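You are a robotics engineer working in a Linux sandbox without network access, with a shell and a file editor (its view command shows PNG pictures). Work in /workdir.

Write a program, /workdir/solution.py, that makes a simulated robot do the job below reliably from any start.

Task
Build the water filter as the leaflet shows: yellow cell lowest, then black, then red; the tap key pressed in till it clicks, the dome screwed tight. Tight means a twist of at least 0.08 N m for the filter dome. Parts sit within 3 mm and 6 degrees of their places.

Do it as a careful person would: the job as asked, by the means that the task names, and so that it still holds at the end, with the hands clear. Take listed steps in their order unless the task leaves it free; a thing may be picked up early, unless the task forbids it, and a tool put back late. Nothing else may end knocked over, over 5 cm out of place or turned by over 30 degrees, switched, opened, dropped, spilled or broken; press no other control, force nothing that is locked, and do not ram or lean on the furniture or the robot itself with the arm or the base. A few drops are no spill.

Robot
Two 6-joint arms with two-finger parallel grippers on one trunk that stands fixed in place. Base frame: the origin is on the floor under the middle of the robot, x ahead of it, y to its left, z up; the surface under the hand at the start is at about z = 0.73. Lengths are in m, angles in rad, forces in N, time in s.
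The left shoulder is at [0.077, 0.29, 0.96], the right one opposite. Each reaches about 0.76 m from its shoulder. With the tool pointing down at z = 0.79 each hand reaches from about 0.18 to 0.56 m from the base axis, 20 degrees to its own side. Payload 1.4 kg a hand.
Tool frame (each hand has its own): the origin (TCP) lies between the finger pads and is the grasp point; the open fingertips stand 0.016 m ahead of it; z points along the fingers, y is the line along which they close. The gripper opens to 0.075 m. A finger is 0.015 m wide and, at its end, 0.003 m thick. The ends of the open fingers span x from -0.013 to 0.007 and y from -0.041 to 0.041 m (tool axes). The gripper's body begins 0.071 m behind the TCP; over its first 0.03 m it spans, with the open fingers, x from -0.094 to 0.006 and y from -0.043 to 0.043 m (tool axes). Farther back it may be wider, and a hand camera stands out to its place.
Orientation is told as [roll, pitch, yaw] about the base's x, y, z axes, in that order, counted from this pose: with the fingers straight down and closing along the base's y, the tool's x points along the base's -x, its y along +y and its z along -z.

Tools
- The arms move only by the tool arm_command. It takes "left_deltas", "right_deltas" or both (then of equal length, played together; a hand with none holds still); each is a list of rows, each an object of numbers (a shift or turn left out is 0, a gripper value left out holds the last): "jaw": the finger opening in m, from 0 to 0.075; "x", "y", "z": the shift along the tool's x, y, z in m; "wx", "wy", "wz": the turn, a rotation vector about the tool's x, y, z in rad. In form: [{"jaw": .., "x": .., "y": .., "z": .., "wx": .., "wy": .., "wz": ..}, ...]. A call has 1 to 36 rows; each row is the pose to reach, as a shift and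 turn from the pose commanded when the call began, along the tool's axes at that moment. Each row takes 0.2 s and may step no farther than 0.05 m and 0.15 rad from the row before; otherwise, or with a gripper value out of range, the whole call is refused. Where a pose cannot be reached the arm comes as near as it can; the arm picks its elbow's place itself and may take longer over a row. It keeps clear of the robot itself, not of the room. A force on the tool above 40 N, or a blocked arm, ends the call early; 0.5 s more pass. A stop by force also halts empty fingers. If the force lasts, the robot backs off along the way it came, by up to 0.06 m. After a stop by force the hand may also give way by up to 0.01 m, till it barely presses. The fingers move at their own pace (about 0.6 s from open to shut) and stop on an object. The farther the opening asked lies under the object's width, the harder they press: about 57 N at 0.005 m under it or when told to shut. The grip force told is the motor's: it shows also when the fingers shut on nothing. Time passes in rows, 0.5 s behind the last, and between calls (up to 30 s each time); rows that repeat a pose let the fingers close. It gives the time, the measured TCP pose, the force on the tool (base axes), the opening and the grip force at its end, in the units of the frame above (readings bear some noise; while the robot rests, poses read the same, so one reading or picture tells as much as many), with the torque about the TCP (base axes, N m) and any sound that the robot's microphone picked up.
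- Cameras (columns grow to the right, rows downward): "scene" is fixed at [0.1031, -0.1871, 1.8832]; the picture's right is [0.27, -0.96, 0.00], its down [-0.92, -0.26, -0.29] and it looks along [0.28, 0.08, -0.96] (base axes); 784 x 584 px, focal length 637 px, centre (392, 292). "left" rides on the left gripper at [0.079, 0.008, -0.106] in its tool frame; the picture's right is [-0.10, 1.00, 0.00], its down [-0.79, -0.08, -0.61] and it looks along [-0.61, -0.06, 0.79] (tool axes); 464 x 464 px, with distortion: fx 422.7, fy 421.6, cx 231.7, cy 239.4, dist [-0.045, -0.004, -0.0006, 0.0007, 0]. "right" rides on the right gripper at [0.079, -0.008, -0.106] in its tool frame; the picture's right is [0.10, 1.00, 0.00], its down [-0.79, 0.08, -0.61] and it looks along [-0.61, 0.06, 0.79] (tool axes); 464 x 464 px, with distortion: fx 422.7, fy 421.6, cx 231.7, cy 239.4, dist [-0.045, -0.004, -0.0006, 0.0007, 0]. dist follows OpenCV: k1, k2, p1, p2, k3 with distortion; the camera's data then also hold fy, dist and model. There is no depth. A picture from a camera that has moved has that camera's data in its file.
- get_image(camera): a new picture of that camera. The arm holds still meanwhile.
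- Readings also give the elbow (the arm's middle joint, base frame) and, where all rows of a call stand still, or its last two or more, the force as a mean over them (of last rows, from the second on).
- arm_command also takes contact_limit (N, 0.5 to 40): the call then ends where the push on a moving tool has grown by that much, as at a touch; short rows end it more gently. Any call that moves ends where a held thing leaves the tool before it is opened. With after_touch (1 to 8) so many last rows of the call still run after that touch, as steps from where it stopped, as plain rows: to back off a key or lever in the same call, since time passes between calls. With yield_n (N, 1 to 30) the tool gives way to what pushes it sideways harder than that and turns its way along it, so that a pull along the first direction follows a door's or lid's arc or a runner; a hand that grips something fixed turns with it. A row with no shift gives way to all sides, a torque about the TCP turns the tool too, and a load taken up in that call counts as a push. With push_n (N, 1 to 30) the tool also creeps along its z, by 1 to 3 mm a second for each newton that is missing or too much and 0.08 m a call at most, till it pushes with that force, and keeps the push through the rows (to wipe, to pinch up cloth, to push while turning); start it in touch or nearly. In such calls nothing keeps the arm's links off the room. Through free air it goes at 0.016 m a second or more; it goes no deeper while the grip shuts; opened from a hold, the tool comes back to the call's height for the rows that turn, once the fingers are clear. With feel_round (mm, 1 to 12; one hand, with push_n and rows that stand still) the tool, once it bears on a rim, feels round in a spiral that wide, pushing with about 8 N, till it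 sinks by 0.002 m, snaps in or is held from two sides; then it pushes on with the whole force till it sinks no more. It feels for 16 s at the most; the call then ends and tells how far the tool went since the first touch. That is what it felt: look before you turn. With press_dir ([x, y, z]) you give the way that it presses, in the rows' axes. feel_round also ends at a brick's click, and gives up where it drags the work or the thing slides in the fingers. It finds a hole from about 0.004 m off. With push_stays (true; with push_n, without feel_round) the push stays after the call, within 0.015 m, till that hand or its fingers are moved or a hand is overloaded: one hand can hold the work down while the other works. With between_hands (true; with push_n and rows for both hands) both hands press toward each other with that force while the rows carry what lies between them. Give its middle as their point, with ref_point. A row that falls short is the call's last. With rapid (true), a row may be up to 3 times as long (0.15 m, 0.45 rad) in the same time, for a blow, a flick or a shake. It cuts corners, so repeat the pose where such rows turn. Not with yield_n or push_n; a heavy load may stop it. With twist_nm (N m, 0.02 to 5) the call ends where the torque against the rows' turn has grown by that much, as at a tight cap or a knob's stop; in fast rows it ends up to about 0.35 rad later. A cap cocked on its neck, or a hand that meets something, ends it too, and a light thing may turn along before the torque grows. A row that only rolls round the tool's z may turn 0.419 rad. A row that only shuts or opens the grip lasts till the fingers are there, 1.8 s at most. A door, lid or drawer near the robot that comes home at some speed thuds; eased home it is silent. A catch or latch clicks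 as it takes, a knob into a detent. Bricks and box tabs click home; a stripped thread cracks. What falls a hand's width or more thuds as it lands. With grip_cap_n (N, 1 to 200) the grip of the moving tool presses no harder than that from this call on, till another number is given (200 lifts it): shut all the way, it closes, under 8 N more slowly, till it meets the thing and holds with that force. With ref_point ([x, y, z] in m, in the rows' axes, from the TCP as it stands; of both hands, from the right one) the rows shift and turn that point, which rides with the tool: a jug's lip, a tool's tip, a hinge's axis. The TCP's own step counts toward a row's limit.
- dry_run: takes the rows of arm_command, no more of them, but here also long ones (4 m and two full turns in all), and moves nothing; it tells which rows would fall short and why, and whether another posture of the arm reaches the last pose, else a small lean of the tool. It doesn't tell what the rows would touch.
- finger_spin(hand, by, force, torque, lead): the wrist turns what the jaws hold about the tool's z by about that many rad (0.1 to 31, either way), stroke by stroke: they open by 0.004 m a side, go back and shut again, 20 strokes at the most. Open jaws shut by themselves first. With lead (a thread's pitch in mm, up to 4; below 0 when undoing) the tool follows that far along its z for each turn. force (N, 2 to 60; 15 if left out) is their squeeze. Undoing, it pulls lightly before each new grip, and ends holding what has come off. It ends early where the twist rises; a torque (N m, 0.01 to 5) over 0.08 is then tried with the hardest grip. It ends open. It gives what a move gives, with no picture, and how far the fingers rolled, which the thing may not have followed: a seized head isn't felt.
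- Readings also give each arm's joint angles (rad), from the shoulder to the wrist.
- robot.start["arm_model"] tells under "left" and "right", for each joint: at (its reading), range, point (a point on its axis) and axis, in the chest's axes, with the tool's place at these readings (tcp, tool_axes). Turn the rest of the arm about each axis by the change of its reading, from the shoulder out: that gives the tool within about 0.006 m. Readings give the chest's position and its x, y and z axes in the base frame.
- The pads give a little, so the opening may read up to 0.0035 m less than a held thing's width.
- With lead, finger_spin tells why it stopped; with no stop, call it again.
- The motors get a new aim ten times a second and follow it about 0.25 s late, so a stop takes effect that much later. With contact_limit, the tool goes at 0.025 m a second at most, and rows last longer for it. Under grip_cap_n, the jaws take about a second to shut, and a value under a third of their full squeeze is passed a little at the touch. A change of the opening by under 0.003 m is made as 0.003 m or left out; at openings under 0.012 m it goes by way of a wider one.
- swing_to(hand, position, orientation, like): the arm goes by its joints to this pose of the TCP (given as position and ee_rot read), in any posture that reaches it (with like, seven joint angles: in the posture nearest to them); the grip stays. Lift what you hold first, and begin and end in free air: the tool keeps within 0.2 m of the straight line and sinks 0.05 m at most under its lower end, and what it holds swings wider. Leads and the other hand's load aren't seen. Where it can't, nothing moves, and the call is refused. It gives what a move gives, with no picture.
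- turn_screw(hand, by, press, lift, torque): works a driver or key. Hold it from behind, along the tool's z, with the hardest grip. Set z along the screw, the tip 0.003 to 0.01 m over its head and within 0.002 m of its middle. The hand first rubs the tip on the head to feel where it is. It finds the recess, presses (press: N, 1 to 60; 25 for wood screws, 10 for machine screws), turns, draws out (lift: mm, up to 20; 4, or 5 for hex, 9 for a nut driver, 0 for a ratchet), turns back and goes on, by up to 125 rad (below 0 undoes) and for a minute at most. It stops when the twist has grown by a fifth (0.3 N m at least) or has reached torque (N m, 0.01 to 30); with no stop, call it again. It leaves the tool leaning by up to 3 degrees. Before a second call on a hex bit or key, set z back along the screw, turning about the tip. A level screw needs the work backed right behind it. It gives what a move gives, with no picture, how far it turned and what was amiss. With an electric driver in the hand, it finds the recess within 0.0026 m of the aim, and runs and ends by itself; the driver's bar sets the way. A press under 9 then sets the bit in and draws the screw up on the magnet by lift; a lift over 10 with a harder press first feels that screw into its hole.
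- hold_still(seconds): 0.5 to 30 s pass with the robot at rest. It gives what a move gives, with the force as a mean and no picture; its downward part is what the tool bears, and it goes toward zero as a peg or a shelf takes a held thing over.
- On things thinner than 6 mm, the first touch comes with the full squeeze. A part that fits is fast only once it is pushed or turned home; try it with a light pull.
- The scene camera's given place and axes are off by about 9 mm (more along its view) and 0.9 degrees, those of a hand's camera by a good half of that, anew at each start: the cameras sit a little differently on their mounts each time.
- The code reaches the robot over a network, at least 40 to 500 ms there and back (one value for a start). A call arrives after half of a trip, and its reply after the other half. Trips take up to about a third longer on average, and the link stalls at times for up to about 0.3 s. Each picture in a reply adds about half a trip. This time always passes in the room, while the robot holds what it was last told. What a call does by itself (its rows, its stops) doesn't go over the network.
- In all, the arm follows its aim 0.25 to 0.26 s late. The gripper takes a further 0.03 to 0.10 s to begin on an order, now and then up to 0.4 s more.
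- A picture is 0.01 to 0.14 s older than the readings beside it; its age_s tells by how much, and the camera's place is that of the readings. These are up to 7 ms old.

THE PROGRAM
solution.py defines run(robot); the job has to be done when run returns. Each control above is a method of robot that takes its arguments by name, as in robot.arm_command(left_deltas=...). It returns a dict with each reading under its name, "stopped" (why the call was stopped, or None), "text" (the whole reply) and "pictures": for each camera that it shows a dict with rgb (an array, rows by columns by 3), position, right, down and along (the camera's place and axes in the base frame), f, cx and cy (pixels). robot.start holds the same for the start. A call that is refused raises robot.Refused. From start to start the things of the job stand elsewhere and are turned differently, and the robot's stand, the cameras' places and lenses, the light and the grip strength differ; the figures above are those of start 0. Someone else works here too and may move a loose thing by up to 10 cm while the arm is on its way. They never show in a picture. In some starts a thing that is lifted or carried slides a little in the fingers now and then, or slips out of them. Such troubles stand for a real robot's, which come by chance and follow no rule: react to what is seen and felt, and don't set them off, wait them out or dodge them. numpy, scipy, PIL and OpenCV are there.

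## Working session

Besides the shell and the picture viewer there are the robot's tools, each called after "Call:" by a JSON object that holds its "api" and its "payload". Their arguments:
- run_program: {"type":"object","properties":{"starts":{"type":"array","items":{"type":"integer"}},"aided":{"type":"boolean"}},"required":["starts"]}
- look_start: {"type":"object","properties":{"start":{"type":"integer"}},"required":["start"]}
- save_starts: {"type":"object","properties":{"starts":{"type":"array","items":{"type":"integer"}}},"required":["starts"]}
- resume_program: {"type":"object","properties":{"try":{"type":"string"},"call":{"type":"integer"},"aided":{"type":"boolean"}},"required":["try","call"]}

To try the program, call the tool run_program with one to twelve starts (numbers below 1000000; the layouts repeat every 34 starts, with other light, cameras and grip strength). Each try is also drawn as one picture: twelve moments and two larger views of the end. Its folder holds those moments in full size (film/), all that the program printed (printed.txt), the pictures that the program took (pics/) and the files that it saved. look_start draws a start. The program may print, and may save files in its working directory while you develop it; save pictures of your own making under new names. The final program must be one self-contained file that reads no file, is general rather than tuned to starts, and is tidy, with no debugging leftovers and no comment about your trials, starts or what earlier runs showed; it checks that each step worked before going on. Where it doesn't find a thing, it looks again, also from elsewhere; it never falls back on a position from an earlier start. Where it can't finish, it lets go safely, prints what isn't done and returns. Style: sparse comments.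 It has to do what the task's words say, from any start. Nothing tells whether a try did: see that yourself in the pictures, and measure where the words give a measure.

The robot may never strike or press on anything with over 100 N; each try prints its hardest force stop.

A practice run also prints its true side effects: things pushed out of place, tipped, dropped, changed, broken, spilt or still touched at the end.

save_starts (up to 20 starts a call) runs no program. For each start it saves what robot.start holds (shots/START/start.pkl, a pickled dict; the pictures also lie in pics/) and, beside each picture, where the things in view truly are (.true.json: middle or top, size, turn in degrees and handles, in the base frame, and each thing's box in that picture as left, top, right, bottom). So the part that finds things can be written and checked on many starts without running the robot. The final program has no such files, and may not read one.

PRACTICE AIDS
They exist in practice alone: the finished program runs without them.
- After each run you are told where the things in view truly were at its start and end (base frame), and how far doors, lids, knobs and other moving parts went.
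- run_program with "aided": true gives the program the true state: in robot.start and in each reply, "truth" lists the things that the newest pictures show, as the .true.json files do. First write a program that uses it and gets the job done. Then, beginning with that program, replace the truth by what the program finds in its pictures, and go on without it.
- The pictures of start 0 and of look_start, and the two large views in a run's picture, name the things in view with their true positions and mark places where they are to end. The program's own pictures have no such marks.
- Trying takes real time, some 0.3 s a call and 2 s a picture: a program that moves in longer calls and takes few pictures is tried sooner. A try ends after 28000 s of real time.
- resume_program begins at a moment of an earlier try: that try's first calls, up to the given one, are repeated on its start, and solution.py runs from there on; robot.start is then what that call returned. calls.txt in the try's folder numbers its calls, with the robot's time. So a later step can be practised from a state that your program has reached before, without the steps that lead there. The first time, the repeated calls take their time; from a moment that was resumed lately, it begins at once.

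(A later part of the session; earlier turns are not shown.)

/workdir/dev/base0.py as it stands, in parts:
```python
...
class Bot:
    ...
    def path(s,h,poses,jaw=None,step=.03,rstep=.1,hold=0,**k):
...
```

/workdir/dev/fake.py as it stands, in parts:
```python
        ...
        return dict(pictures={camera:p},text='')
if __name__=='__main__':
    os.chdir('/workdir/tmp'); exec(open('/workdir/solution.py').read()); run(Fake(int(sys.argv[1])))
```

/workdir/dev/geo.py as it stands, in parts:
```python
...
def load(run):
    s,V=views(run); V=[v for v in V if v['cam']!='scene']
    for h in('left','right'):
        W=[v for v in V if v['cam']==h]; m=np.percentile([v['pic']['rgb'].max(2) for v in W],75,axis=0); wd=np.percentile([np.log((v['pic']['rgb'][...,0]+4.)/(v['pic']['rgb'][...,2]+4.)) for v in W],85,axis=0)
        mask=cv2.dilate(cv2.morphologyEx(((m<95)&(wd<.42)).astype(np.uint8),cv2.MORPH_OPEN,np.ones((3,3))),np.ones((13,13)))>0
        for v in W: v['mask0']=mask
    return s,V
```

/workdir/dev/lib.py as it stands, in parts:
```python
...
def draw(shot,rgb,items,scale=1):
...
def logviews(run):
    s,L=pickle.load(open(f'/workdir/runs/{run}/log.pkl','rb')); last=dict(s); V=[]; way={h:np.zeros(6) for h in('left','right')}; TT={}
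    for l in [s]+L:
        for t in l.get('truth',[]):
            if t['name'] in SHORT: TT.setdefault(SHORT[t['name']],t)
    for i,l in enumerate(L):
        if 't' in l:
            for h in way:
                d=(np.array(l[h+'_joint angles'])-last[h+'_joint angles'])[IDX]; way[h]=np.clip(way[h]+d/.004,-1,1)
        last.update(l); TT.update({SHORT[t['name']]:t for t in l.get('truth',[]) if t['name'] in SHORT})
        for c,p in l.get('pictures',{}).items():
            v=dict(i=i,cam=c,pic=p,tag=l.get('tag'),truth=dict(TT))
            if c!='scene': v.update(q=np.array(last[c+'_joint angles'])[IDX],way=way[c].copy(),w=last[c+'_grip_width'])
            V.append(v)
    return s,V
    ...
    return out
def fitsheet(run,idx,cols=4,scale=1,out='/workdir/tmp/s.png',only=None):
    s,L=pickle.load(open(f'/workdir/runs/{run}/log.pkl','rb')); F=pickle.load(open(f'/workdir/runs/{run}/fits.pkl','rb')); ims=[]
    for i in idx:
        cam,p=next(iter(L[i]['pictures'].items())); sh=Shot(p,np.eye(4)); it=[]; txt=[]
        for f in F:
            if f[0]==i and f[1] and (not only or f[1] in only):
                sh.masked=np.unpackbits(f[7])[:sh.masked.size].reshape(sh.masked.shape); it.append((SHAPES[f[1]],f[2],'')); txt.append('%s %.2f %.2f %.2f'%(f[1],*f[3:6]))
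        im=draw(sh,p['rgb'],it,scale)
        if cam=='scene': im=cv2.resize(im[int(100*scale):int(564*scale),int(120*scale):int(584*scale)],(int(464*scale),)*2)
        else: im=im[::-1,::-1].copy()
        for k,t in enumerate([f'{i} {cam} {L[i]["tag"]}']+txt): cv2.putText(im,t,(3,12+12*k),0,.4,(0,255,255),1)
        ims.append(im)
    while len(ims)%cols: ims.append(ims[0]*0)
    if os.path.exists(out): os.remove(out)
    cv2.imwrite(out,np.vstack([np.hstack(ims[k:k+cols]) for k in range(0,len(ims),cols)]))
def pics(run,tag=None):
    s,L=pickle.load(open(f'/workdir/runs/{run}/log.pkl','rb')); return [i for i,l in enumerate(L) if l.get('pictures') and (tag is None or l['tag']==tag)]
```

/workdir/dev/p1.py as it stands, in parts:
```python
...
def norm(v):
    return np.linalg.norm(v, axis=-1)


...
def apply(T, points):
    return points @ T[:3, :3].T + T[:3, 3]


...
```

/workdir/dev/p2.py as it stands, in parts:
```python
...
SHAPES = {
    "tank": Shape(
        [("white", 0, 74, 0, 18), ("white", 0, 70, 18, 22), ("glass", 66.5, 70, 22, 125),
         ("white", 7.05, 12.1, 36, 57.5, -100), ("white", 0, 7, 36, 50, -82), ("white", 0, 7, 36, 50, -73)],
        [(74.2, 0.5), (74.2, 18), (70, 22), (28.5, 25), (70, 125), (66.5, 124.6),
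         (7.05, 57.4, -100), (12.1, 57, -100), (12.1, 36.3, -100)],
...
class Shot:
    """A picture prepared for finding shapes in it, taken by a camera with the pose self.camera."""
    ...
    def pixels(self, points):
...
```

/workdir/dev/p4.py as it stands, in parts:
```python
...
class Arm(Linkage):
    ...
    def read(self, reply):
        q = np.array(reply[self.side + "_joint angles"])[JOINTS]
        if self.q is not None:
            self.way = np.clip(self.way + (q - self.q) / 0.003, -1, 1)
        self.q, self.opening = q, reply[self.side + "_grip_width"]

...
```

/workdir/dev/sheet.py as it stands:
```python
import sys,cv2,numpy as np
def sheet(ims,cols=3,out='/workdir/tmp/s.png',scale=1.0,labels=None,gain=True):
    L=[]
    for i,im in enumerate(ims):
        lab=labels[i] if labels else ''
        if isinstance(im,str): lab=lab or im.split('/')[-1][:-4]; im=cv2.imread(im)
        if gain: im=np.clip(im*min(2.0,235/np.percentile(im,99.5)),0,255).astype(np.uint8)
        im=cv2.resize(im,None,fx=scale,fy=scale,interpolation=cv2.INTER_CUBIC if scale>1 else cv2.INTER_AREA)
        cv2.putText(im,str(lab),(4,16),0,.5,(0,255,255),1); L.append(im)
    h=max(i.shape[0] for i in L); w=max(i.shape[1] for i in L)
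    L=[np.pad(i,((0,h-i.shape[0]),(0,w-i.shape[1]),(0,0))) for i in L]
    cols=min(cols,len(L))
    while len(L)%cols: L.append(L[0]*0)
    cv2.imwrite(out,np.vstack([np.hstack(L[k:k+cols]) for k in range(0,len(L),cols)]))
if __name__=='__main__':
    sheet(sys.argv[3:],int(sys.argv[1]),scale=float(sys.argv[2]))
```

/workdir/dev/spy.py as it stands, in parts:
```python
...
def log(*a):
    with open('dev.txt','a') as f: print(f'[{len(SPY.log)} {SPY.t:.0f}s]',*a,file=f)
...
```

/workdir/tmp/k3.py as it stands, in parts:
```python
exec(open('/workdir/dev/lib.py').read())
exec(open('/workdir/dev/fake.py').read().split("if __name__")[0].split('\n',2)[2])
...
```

```bash
cd /workdir && for d in runs/010*; do echo == $d; cut -c1-220 $d/dev.txt; done
```

```text
== runs/010_start0
[35 68s] found 11
[39 76s] key right rate 1.56 w 12.5 [-0.4 -0.6  0.4  3.5  0.3  1.1]
[41 77s]  gauge 1 [ -0.3   0.4   0.6 -26.2   8.5  18.5]
[41 77s]  meeting 2.63 0.040
[45 87s]  gauge 2 [  0.   -0.   -0.2   9.6  31.4 -16.1]
[48 88s]  gauge 2 [ -0.5  -0.    0.2  -9.8 -21.4  -7.2]
[52 95s]  at [-0.2 -0.2  2.5  2.3  1.3 -1.7]
[53 96s]  w 7.3 12.5 [0. 0. 0. 0. 0. 0.]
[60 100s]  gauge 2 [  2.4   0.2  -0.8  10.2 -13.7   0.2]
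[61 104s]  rates [0.5622   -inf]
[64 112s]  own 1 [ -0.5   0.5  -1.9  52.3 -18.5  27. ] both no place to look from [ -0.5   0.5  -1.9  52.3 -18.5  27. ]
[69 124s]  enter [ 0.2  0.  -2.  -4.6  0.6  6.2] [-0.5 -0.6 -5.4]
[71 126s]  push 4 [ -0.2   0.7 -10.8  -1.9   3.1   1.3] [ 0.4 -1.3 -3.2] [-1.7, 1.6, 3.6] 0 [0.461, 0.0, 0.804]
[73 127s]  push 6 [ -0.3  -0.4 -11.3  -1.1   3.8  -0.7] [-0.  -0.4 -6.1] [-1.1, 1.4, 5.4] 0 [0.461, 0.0, 0.804]
[75 128s]  push 8 [ -0.2  -0.3 -11.3  -2.1   4.8   0.4] [-0.6  1.3 -8.7] [-0.6, -0.9, 6.0] 0 [0.461, 0.0, 0.804]
[77 129s]  push 10 [ -0.6  -0.3 -13.   -3.2   3.7  -0.3] [-0.8 -0.1 -9.2] [0.5, -0.4, 8.1] 0 [0.461, 0.0, 0.804]
[78 131s]    [txt] heard: snap
[79 131s]  push 12 [ -1.2  -0.7 -16.9   2.6   7.4  -2.7] [  0.   -0.1 -11.9] [-0.4, 1.9, 11.4] 0 [0.461, 0.0, 0.805]
[81 132s]  push 15 [ -1.1  -0.1 -17.7  -1.2   3.7  -1.6] [  0.3   0.8 -14.6] [-1.4, -0.4, 14.2] 0 [0.461, 0.0, 0.805]
[83 133s]  push 18 [ -1.9  -0.1 -18.4  -0.2   6.5  -3.3] [  0.8  -1.3 -18. ] [0.1, -0.3, 17.9] 1 [0.46, 0.0, 0.805]
[85 134s]  push 22 [ -2.1   0.5 -19.1   2.7   7.6   4.3] [  1.3  -0.2 -22.4] [-1.1, -0.6, 22.2] 1 [0.459, 0.0, 0.806]
[89 138s] {'name': 'tap key', 'centre': [0.38, 0.0, 0.804], 'size': [0.03, 0.021, 0.04], 'yaw': 89.0, 'tilt': 2, 'foot_top_z': [0.784, 0.825]} {'name': 'filter tank', 'centre': [0.461, 0.0, 0.804], 'size': [0.148, 0.186,
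[94 147s] case left pitch 0.38 w 12.5 taken [-0.6  0.   0.4]
[103 163s]   enter 3.0 [-0.9 -0.2 -0.9  2.   6.3] F [ 0.7  0.1 -5.1]
[106 167s]   seen True [ 0.1  0.4 -0.7  0.5  1.2] true [ 18.   1. -17.]
[109 176s] the deck is not where it was
[116 190s] deck left pitch 0.38 w 48.8 taken [0.3 0.  1.4]
[124 204s]   enter 8.0 [-0.9  0.7  0.3  8.5 13.5] F [ 0.7 -0.2 -6. ]
[127 206s]   seen True [-0.6 -0.   0.5 -1.5  0.5] true [18.  0. 68.]
[133 218s] sleeve right pitch 0.50 w 47.2 taken [1.6 0.  0.2]
[142 237s]   enter 52.4 [-0.8  0.   0.1 -7.4  6.9] F [ 0.2 -0.4 -6.3]
[145 239s]   seen True [0.6 1.2 0.3 6.8 0.5] true [18.  0. 62.]
[151 249s] yellow right pitch 0.38 w 31.4 taken [-0.5  0.  -0.2]
[158 262s]   enter 12.9 [-5.3 -2.   8.  -0.8  6.1] F [ 1.5  0.5 -5.1]
[165 275s]   enter 12.5 [  4.4   0.3   0.9   1.4 -12.6] F [-1.6 -0.2 -3.1]
[168 278s]   seen False [ 0.1  0.  -0.   0.   0. ] true [17.  0. 44.]
[176 290s] black right pitch 0.38 w 31.7 taken [-2.  0. -1.]
[184 304s]   enter 7.9 [ 0.7 -1.5 -0.7 -6.7  5.8] F [-0.6  0.5 -4.9]
[187 306s]   seen False [0.  0.1 0.1 0.  0. ] true [17.  0. 64.]
[195 319s] red right pitch 0.38 w 31.4 taken [-1.2  0.  -0.8]
[204 334s]   enter 11.6 [-4.8 -3.6  6.8 -9.1 10.2] F [ 0.7  1.1 -5.8]
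[211 348s]   enter 12.2 [  1.1  -2.3   5.8  -3.8 -11.2] F [-0.7  0.3 -5.2]
[218 362s]   enter 11.4 [-3.1  3.6  6.4 15.5  5.5] F [ 0.7 -0.6 -3.6]
[222 366s]   seen False [-0.  0. -0.  0.  0.] true [19. -1. 98.]
[227 375s] dome right pitch 0.75 w 57.4 taken [ 1.4  0.  -0. ]
[235 389s]   enter 12.6 [ -0.1  -0.1  -2.8 -11.7  19.9] F [-0.8 -0.1 -5.9]
[235 389s] range -1.1999999999999993 1.400000000000003
[237 390s] a -0.12 z 141.2 tq -0.26 0.06 [156.0, 18.0, -106.0, -90.0] 0.914 0
[239 392s] a -0.24 z 141.5 tq -0.38 0.05 [150.0, 18.0, -106.0, -90.0] 0.914 0
[241 393s] a -0.36 z 141.9 tq -0.31 0.02 [143.0, 18.0, -106.0, -90.0] 0.914 0
[244 396s] a -0.60 z 141.7 tq -0.43 0.04 [129.0, 18.0, -106.0, -90.0] 0.913 0
[246 397s] a -0.72 z 142.2 tq -0.62 0.04 [122.0, 18.0, -106.0, -90.0] 0.913 0
== runs/010_start21
[35 76s] found 11
[39 82s] key right rate 1.49 w 12.5 [-0.9  0.2  0.1  2.7 -0.8 -4.9]
[41 84s]  gauge 0 [-0.1  0.  -0.  -0.2  0.1 -0.5]
[41 84s]  meeting 2.70 0.043
[45 91s]  gauge 1 [-0.8 -0.2 -1.1  1.3 11.7 -4. ]
[48 93s]  gauge 1 [  2.1  -1.2  -0.3 -11.8 -21.8   6. ]
[52 100s]  at [-0.1 -1.  -2.9  0.2  5.6 -1.1]
[53 102s]  w 7.2 12.5 [-0.  -0.4 -0.4 -2.5 -0.4 -0.2]
[60 106s]  gauge 2 [ 0.6 -0.4 -2.6 25.6 -6.5 37.9]
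[61 111s]  rates [0.7457   -inf]
[64 116s]  own 1 [  0.7  -0.9  -1.2  32.9 -32.5   7.1] both no place to look from [  0.7  -0.9  -1.2  32.9 -32.5   7.1]
[67 126s]  enter [-0.7 -0.2 -2.6 -0.6  2.8  3.2] [ 0.1 -0.6 -3.7]
[69 127s]  push 4 [  0.1  -0.4 -11.4  -3.6   1.8   2. ] [-0.2  0.9 -3.7] [0.7, -1.2, 3.4] 0 [0.461, 0.0, 0.804]
[71 129s]  push 6 [ -0.6  -0.5 -11.8  -3.4   1.9  -1.1] [-0.4  0.1 -5.5] [0.9, -0.9, 5.5] 0 [0.461, 0.0, 0.804]
[73 131s]  push 8 [ -0.3  -0.1 -12.6  -1.3   4.9   0.4] [ 0.5  0.  -8. ] [-1.7, 0.7, 7.4] 0 [0.461, 0.0, 0.804]
[75 132s]  push 10 [ -1.2  -0.1 -14.1  -0.5   5.7  -1. ] [-0.8  0.4 -9.6] [1.8, -1.2, 9.2] 0 [0.461, 0.0, 0.804]
[76 134s]    [txt] heard: snap
[77 134s]  push 12 [ -0.3  -0.3 -17.9  -4.8   1.5  -2. ] [ 0.5  0.4 -9.6] [0.2, -0.7, 9.8] 0 [0.461, 0.0, 0.804]
[79 135s]  push 15 [ -1.3  -0.5 -18.8  -1.3   4.9  -2.2] [  0.2  -0.8 -14.6] [-1.2, 1.2, 14.7] 0 [0.461, 0.0, 0.805]
[81 137s]  push 18 [ -1.2  -0.1 -19.3  -0.7   4.5   2.8] [  0.    1.1 -17.9] [0.0, -1.7, 17.6] 0 [0.461, 0.0, 0.805]
[83 138s]  push 22 [ -2.2   0.9 -20.2  -0.3   4.9   2.9] [  1.1   0.4 -20.9] [-0.3, -1.5, 22.8] 1 [0.46, 0.0, 0.806]
[87 142s] {'name': 'tap key', 'centre': [0.38, 0.001, 0.804], 'size': [0.03, 0.021, 0.04], 'yaw': 92.0, 'tilt': 1, 'foot_top_z': [0.784, 0.824]} {'name': 'filter tank', 'centre': [0.461, 0.0, 0.804], 'size': [0.148, 0.18
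[95 156s] case left pitch 0.38 w 12.7 taken [-2.  0. -1.]
[104 173s]   enter 3.0 [-1.1  0.2 -0.8  0.5  3.3] F [ 1.1 -0.3 -5.8]
[107 176s]   seen True [ 0.4  0.7 -0.5  6.5 -4.4] true [ 19.   1. -17.]
[112 185s] deck left pitch 0.38 w 49.8 taken [-1.3  0.   0.7]
[113 186s]    [stop] stopped in row 1 (left hand): the held thing left the tool; the commanded pose is now the measured one
[113 186s] Traceback (most recent call last):
  File "solution.py", line 1438, in run
    try: f(SPY)
         ~^^^^^
  File "solution.py", line 1508, in run
    spin=rig.hover(arm)
  File "solution.py", line 1342, in hover
    self.travel(arm, arm.solve(start, 0))
    ~~~~~~~~~~~^^^^^^^^^^^^^^^^^^^^^^^^^^
  File "solution.py", line 1108, in travel
    raise Failed("the arm was stopped on its way")
<run_path>.Failed: the arm was stopped on its way

== runs/010_start7
[35 84s] found 11
[42 98s] key left rate 1.32 w 12.5 [ 0.3 -0.6 -0.5  3.4  6.7  6.1]
[44 100s]  gauge 1 [ 2.3 -0.  -0.6  4.5  7.1 25.8]
[44 100s]  meeting 2.66 0.045
[48 107s]  gauge 2 [ 0.3  0.3  0.1 38.3 -6.4 -6.9]
[51 110s]  gauge 2 [ -0.6  -0.4   0.4 -52.3  10.7  -3.9]
[53 114s]  at [-0.5 -0.5 -0.9 -3.2  9.3 -2. ]
[54 116s]  w 7.0 12.2 [ 0.3 -0.2  0.3 -1.  -1.7 -0. ]
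[61 121s]  gauge 2 [ -0.3  -0.4   0.5  18.5  -2.5 -64.5]
[62 125s]  rates [-inf -inf]
[65 131s]  own 1 [ -1.3  -1.3   1.3 -16.1  20.4  -8.1] both no place to look from [ -1.3  -1.3   1.3 -16.1  20.4  -8.1]
[70 145s]  enter [-1.2 -0.8 -0.7  1.1 -2.6 -0.6] [-0.3  0.5 -6.1]
[72 146s]  push 4 [-0.9 -1.3 -8.4 -3.5  4.7  1.2] [ 0.9  0.6 -4. ] [-1.3, -2.0, 3.7] 0 [0.411, 0.05, 0.804]
[74 148s]  push 6 [-0.8 -0.8 -8.8 -7.4  0.9 -3.7] [ 0.2  0.6 -6.9] [-1.1, -2.7, 4.9] 0 [0.411, 0.05, 0.804]
[76 149s]  push 8 [-0.6 -1.1 -9.6 -5.1  4.3 -1.9] [-0.3 -1.2 -8.4] [1.0, 2.0, 7.8] 0 [0.411, 0.05, 0.804]
[78 151s]  push 10 [ -0.8  -1.1 -10.1  -6.    3.2  -0.7] [ -0.8  -0.7 -10.4] [1.3, 1.5, 9.1] 0 [0.411, 0.05, 0.804]
[79 153s]    [txt] heard: snap
[80 153s]  push 12 [ -0.8  -1.3 -14.1  -2.1   2.2  -1.6] [ 0.7 -0.1 -9.6] [1.2, 0.7, 8.0] 0 [0.411, 0.05, 0.804]
[82 154s]  push 15 [ -1.5  -0.8 -15.7  -3.6   3.2   2.4] [  0.9   1.4 -14.4] [-1.2, -1.6, 13.5] 0 [0.411, 0.05, 0.805]
[84 156s]  push 18 [ -1.2  -1.5 -16.6  -5.2   4.3   1. ] [  1.3   0.8 -18. ] [-1.1, 0.0, 17.1] 0 [0.41, 0.05, 0.805]
[86 158s]  push 22 [ -2.3  -1.8 -17.3 -10.    5.9   3.3] [  0.7   0.8 -22.5] [-0.1, 0.6, 21.9] 1 [0.41, 0.05, 0.805]
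[90 162s] {'name': 'tap key', 'centre': [0.33, 0.049, 0.804], 'size': [0.03, 0.021, 0.04], 'yaw': 87.0, 'tilt': 0, 'foot_top_z': [0.784, 0.824]} {'name': 'filter tank', 'centre': [0.411, 0.05, 0.804], 'size': [0.148, 0.1
[96 176s] case left pitch 0.38 w 12.7 taken [-0.1  0.   0.1]
[103 189s]   enter 3.0 [-0.1 -1.2 -0.2 -2.9  6.4] F [ 0.9  0.1 -5.8]
[106 193s]   seen True [ 0.3 -0.1 -0.6  4.5 -0.7] true [ 19.   0. -17.]
[111 202s] deck left pitch 0.25 w 48.7 taken [-1.8  0.  -0.5]
[120 219s]   enter 8.0 [ 0.4 -0.1 -0.4  1.3  7.1] F [ 0.4  0.2 -4.4]
[123 222s]   seen True [ 0.7 -0.1  0.1 -2.5  0.1] true [19.  0. 68.]
[128 231s] sleeve left pitch 0.38 w 47.5 taken [-0.3  0.   1.5]
[137 250s]   enter 52.4 [-4.4  1.4  0.2  7.  15.9] F [ 0.2 -0.5 -6.4]
[140 253s]   seen True [-1.   0.5  0.2  4.6 -0.6] true [17.  1. 62.]
[148 269s] yellow right pitch 0.38 w 31.2 taken [ 0.8  0.  -0. ]
[157 287s]   enter 13.2 [-2.5 -3.5  8.  -0.9 -7.5] F [ 1.3  1.6 -5.6]
[164 302s]   enter 13.0 [  2.7  -0.6   8.    2.3 -16.8] F [-0.5  0.4 -5.2]
[168 311s]   enter 13.5 [ 0.4  3.2  0.2  9.7 -2.1] F [-0.2 -1.1 -2.3]
[171 314s]   seen False [ 0.1 -0.2  0.   0.   0. ] true [17.  1. 44.]
[176 323s] black right pitch 0.38 w 31.4 taken [ 0.5  0.  -0.3]
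[184 340s]   enter 12.5 [-5.  -2.8  7.4 -3.3  4.9] F [ 1.4  1.4 -5.3]
[191 354s]   enter 12.8 [  3.4  -2.7   8.   -5.2 -18.4] F [-0.1  0.7 -3.7]
[193 356s] ):
  File "solution.py", line 1438, in run
    try: f(SPY)
         ~^^^^^
  File "solution.py", line 1513, in run
    e=rig.enter(arm,shifted(rig.seat(name),Z*J.depth)@spin,depth,J.radius,J.lean*(1.5 if name=='dome' else 1),u); log('  enter',mm(depth),mm(e)[:5],'F',arm.wrench().round(1)[:3])
  File "solution.py", line 1316, in enter
    arm.settle(shifted(tilted, Z * (dip + 2.5 * MM) - toward * bias) @ grip)
    ~~~~~~~~~~^^^^^^^^^^^^^^^^^^^^^^^^^^^^^^^^^^^^^^^^^^^^^^^^^^^^^^^^^^^^^^
  File "solution.py", line 950, in settle
    self.glide(shifted(T, 0.008 * back), T, stride=0.008)
    ~~~~~~~~~~^^^^^^^^^^^^^^^^^^^^^^^^^^^^^^^^^^^^^^^^^^^
  File "solution.py", line 945, in glide
    if self.follow(self.line(*poses, stride=stride)):
                   ~~~~~~~~~^^^^^^^^^^^^^^^^^^^^^^^
  File "solution.py", line 941, in line
    raise Failed("out of reach")
<run_path>.Failed: out of reach
```

```bash
cd /workdir
cat > tmp/z1.py <<'E'
exec(open('/workdir/dev/lib.py').read())
def zoom(items,size=130,k=3.4,cols=4):
    ims=[]
    for run,i,name in items:
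        s,L=pickle.load(open(f'/workdir/runs/{run}/log.pkl','rb')); F=pickle.load(open(f'/workdir/runs/{run}/fits.pkl','rb'))
        f=[f for f in F if f[0]==i and f[1]==name][-1]; p=next(iter(L[i]['pictures'].values())); sh=Shot(p,np.eye(4))
        c=sh.pixels(apply(f[2],SHAPES[name].middle)); im=draw(sh,p['rgb'],[(SHAPES[name],f[2],'')],k)
        im=cv2.getRectSubPix(im,(int(size*k),)*2,tuple((c*k).tolist()))[::-1,::-1].copy(); cv2.putText(im,f'{run} {i} {name} d={norm(f[2][:3,3])*1e3:.1f}',(3,14),0,.45,(0,255,255),1); ims.append(im)
    while len(ims)%cols: ims.append(ims[0]*0)
    if os.path.exists('tmp/s.png'): os.remove('tmp/s.png')
    cv2.imwrite('tmp/s.png',np.vstack([np.hstack(ims[k:k+cols]) for k in range(0,len(ims),cols)]))
if __name__=='__main__':
    a=pics('010_start0','yellow'); b=pics('010_start0','red'); print(a,b)
    zoom([('010_start0',i,'yellow') for i in a[:4]]+[('010_start0',i,'red') for i in b[:4]])
E
python tmp/z1.py
```

```text
[146, 152, 154, 159, 167] [188, 196, 198, 205, 212, 221]
```

View /workdir/tmp/s.png

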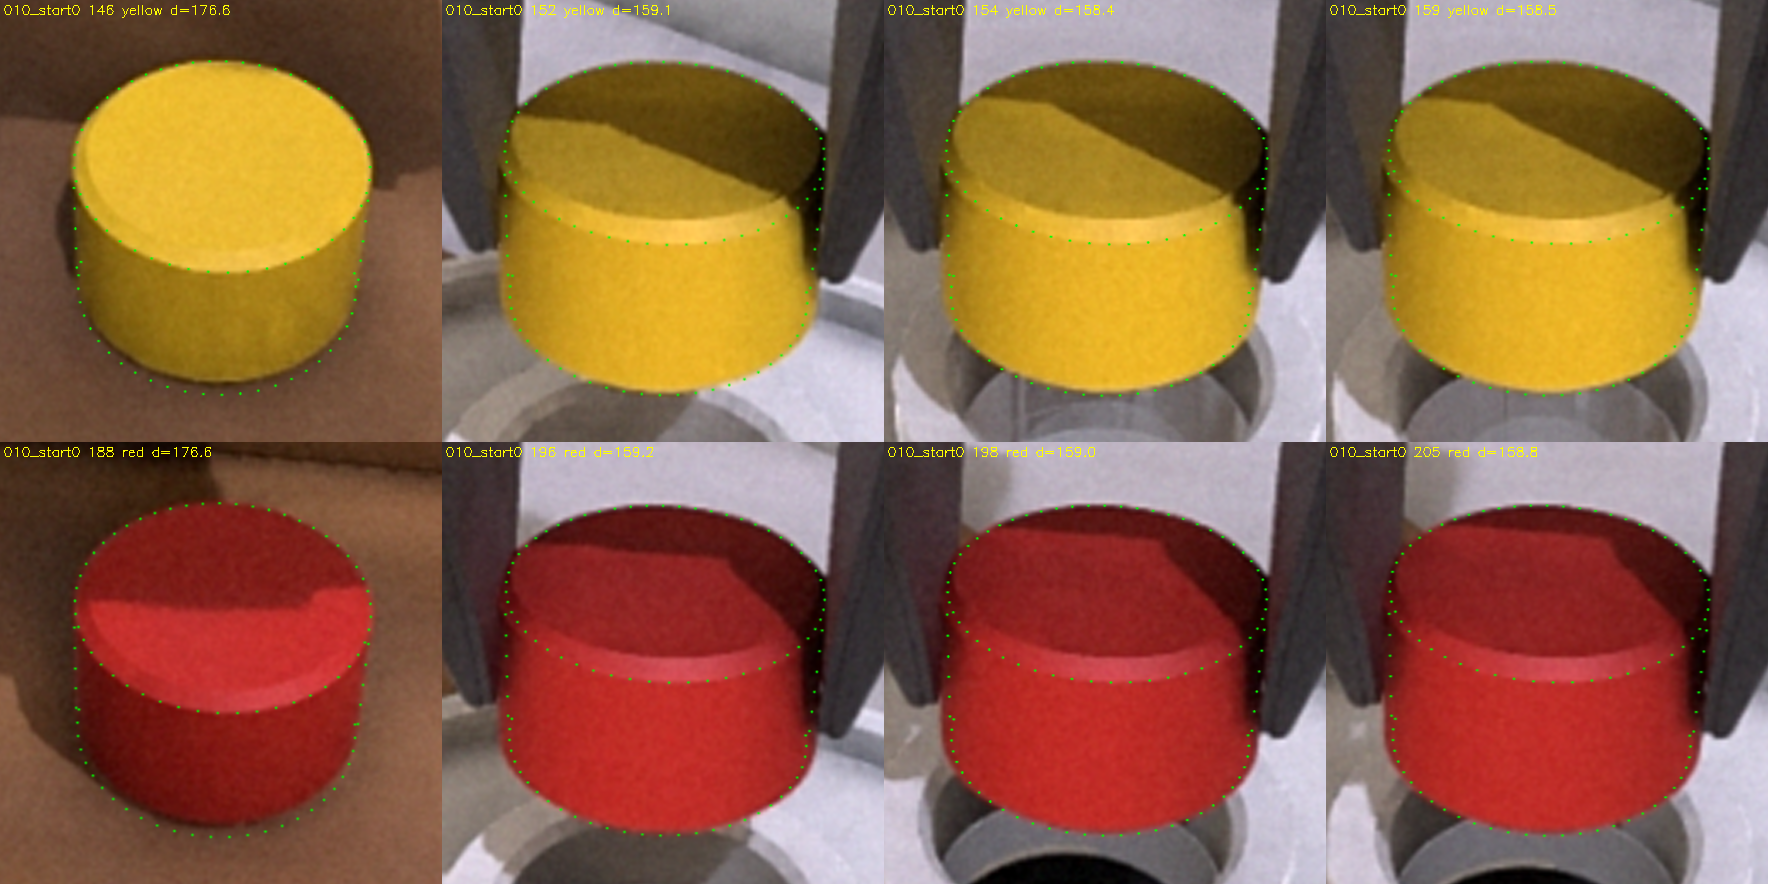

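```bash
cd /workdir && cat > tmp/z2.py <<'E'
exec(open('/workdir/tmp/z1.py').read().split("if __name__")[0])
r='010_start0'; F=pickle.load(open(f'runs/{r}/fits.pkl','rb')); s,L=pickle.load(open(f'runs/{r}/log.pkl','rb'))
for n in('key','case','sleeve','deck','dome','tank'): print(n,[(f[0],L[f[0]]['tag'][:3],int(norm(f[2][:3,3])*1e3),round(f[3],2)) for f in F if f[1]==n and norm(f[2][:3,3])<.25])
K=[f[0] for f in F if f[1]=='key' and norm(f[2][:3,3])<.25]
zoom([(r,i,'key') for i in K[:12]],150,3,4)
E
python tmp/z2.py | cut -c1-600
```

```text
key [(21, '', 243, np.float64(0.62)), (23, '', 166, np.float64(0.77)), (25, '', 179, np.float64(0.87)), (36, 'key', 175, np.float64(0.72)), (40, 'key', 144, np.float64(0.64)), (43, 'key', 143, np.float64(0.68)), (44, 'key', 211, np.float64(0.86)), (46, 'key', 188, np.float64(0.9)), (47, 'key', 144, np.float64(0.64)), (58, 'key', 185, np.float64(0.7)), (59, 'key', 163, np.float64(0.75)), (63, 'tap', 164, np.float64(0.72)), (129, 'sle', 226, np.float64(0.75))]
case [(90, 'cas', 200, np.float64(0.94)), (95, 'cas', 166, np.float64(0.83)), (97, 'cas', 166, np.float64(0.7)), (105, 'cas', 225, np.float64(0.81))]
sleeve [(63, 'tap', 245, np.float64(0.86)), (129, 'sle', 205, np.float64(0.79)), (134, 'sle', 179, np.float64(0.73)), (136, 'sle', 176, np.float64(0.66)), (144, 'sle', 206, np.float64(0.81)), (152, 'yel', 220, np.float64(0.73)), (154, 'yel', 215, np.float64(0.58)), (159, 'yel', 218, np.float64(0.68)), (167, 'yel', 229, np.float64(0.84)), (177, 'bla', 221, np.float64(0.75)), (179, 'bla', 203, np.float64(0.7)), (186, 'bla', 224, np.float64(0.81)), (196, 'red', 218, np.float64(0.7)), (198, 'red', 216, np.float64(0.6)), (205, 'red', 218, np.float64(0.6)), (212, 'red', 218, np.float64(0.55)), (228,
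deck [(5, '', 222, np.float64(0.91)), (108, 'dec', 178, np.float64(0.08)), (112, 'dec', 183, np.float64(0.84)), (117, 'dec', 155, np.float64(0.72)), (119, 'dec', 155, np.float64(0.7)), (126, 'dec', 184, np.float64(0.78)), (134, 'sle', 218, np.float64(0.61)), (136, 'sle', 206, np.float64(0.62)), (144, 'sle', 186, np.float64(0.81)), (152, 'yel', 198, np.float64(0.81)), (154, 'yel', 195, np.float64(0.82)), (159, 'yel', 198, np.float64(0.82)), (167, 'yel', 208, np.float64(0.81)), (177, 'bla', 200, np.float64(0.85)), (179, 'bla', 183, np.float64(0.84)), (186, 'bla', 204, np.float64(0.8)), (196, 're
dome [(21, '', 225, np.float64(0.83)), (223, 'dom', 183, np.float64(0.81)), (228, 'dom', 147, np.float64(0.87)), (230, 'dom', 147, np.float64(0.85))]
tank [(63, 'tap', 244, np.float64(0.66)), (97, 'cas', 193, np.float64(0.55)), (105, 'cas', 243, np.float64(0.69))]
```

View /workdir/tmp/s.png

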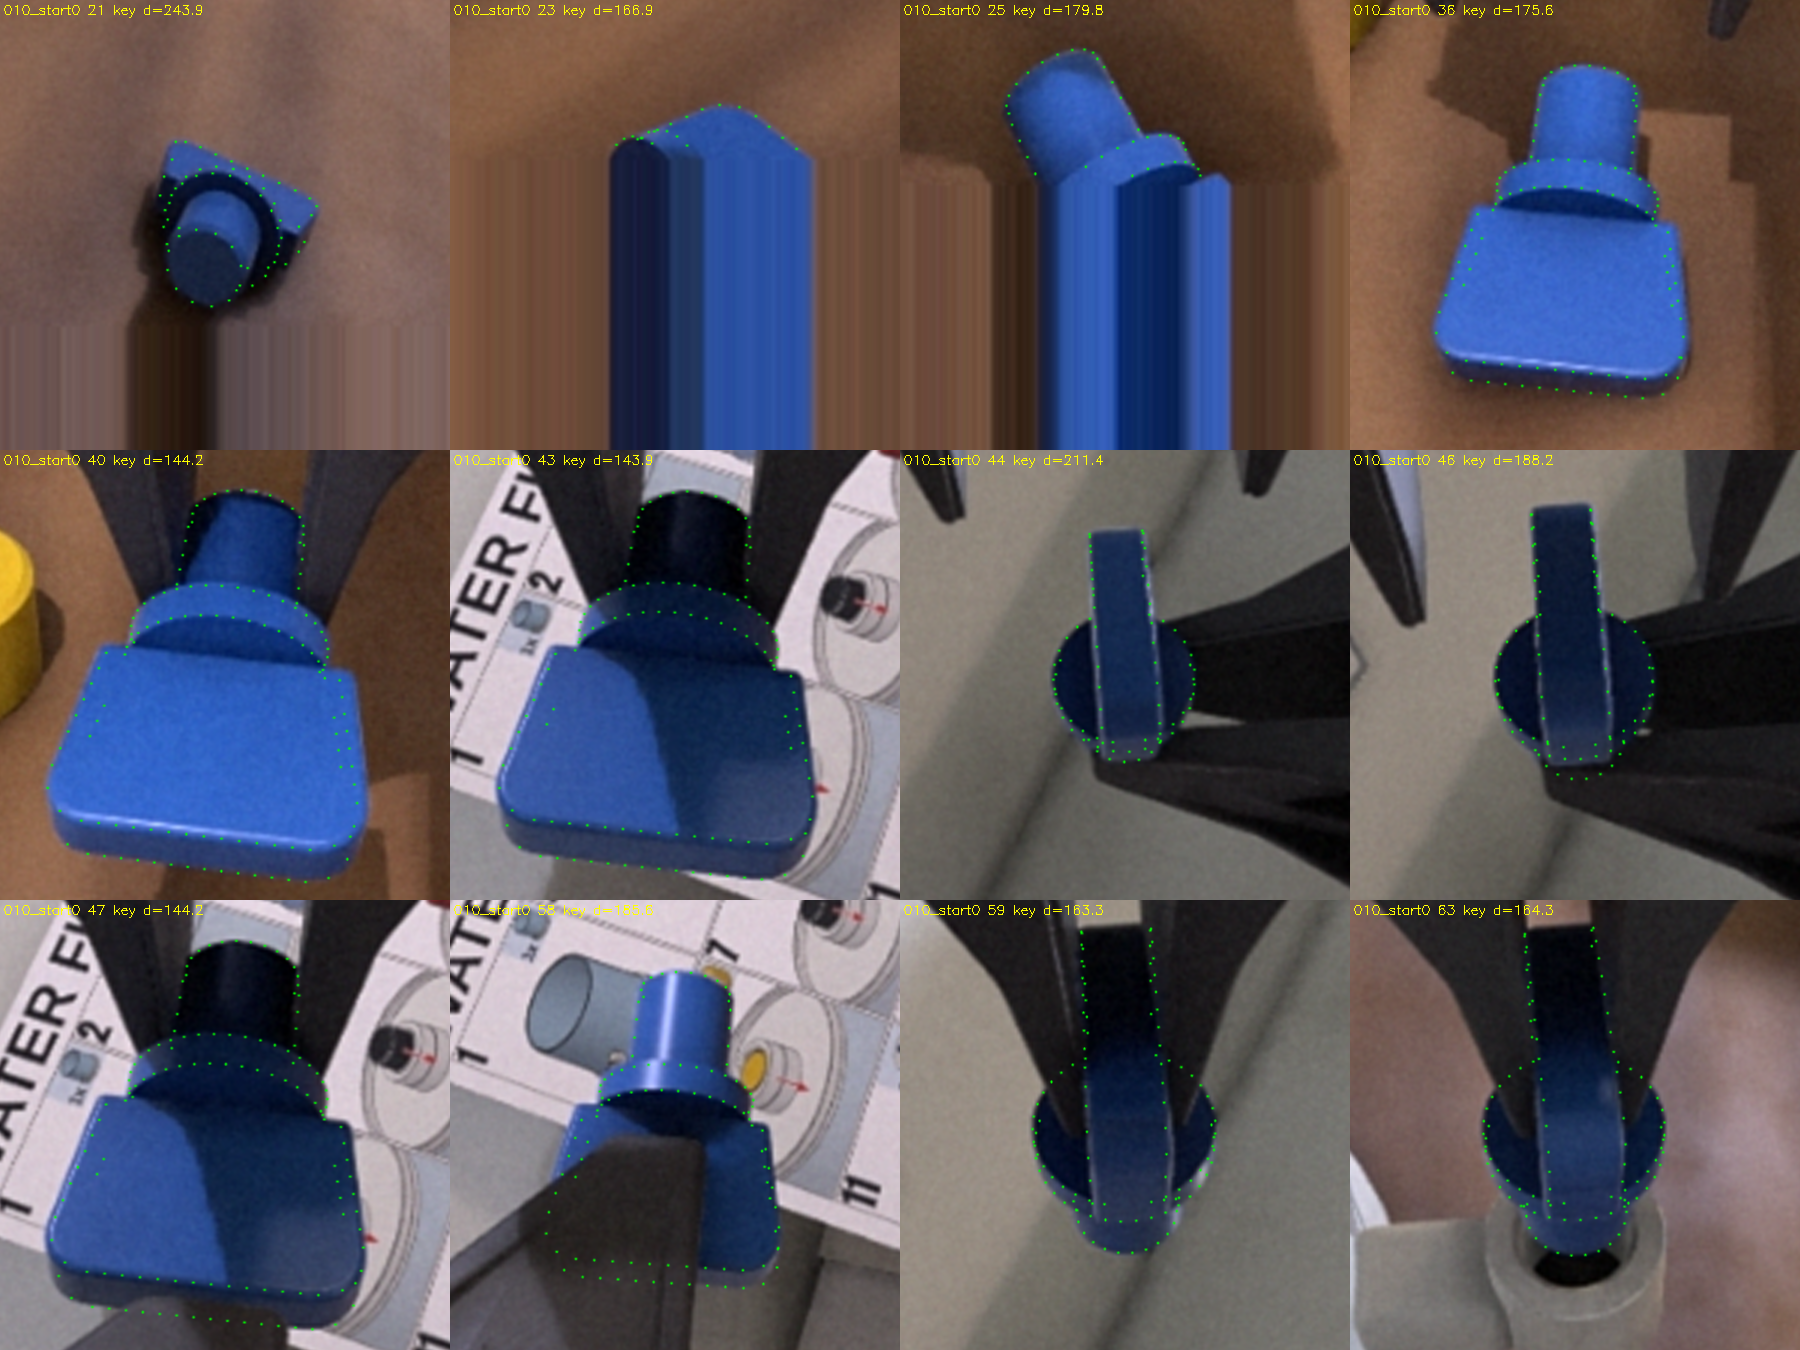

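```bash
cd /workdir && cat > tmp/z2.py <<'E'
exec(open('/workdir/tmp/z1.py').read().split("if __name__")[0])
r='010_start0'
zoom([(r,90,'case'),(r,95,'case'),(r,129,'sleeve'),(r,134,'sleeve'),(r,144,'sleeve'),(r,186,'sleeve'),(r,112,'deck'),(r,126,'deck')],200,2.4,4)
E
python tmp/z2.py
```

```text
(no output)
```

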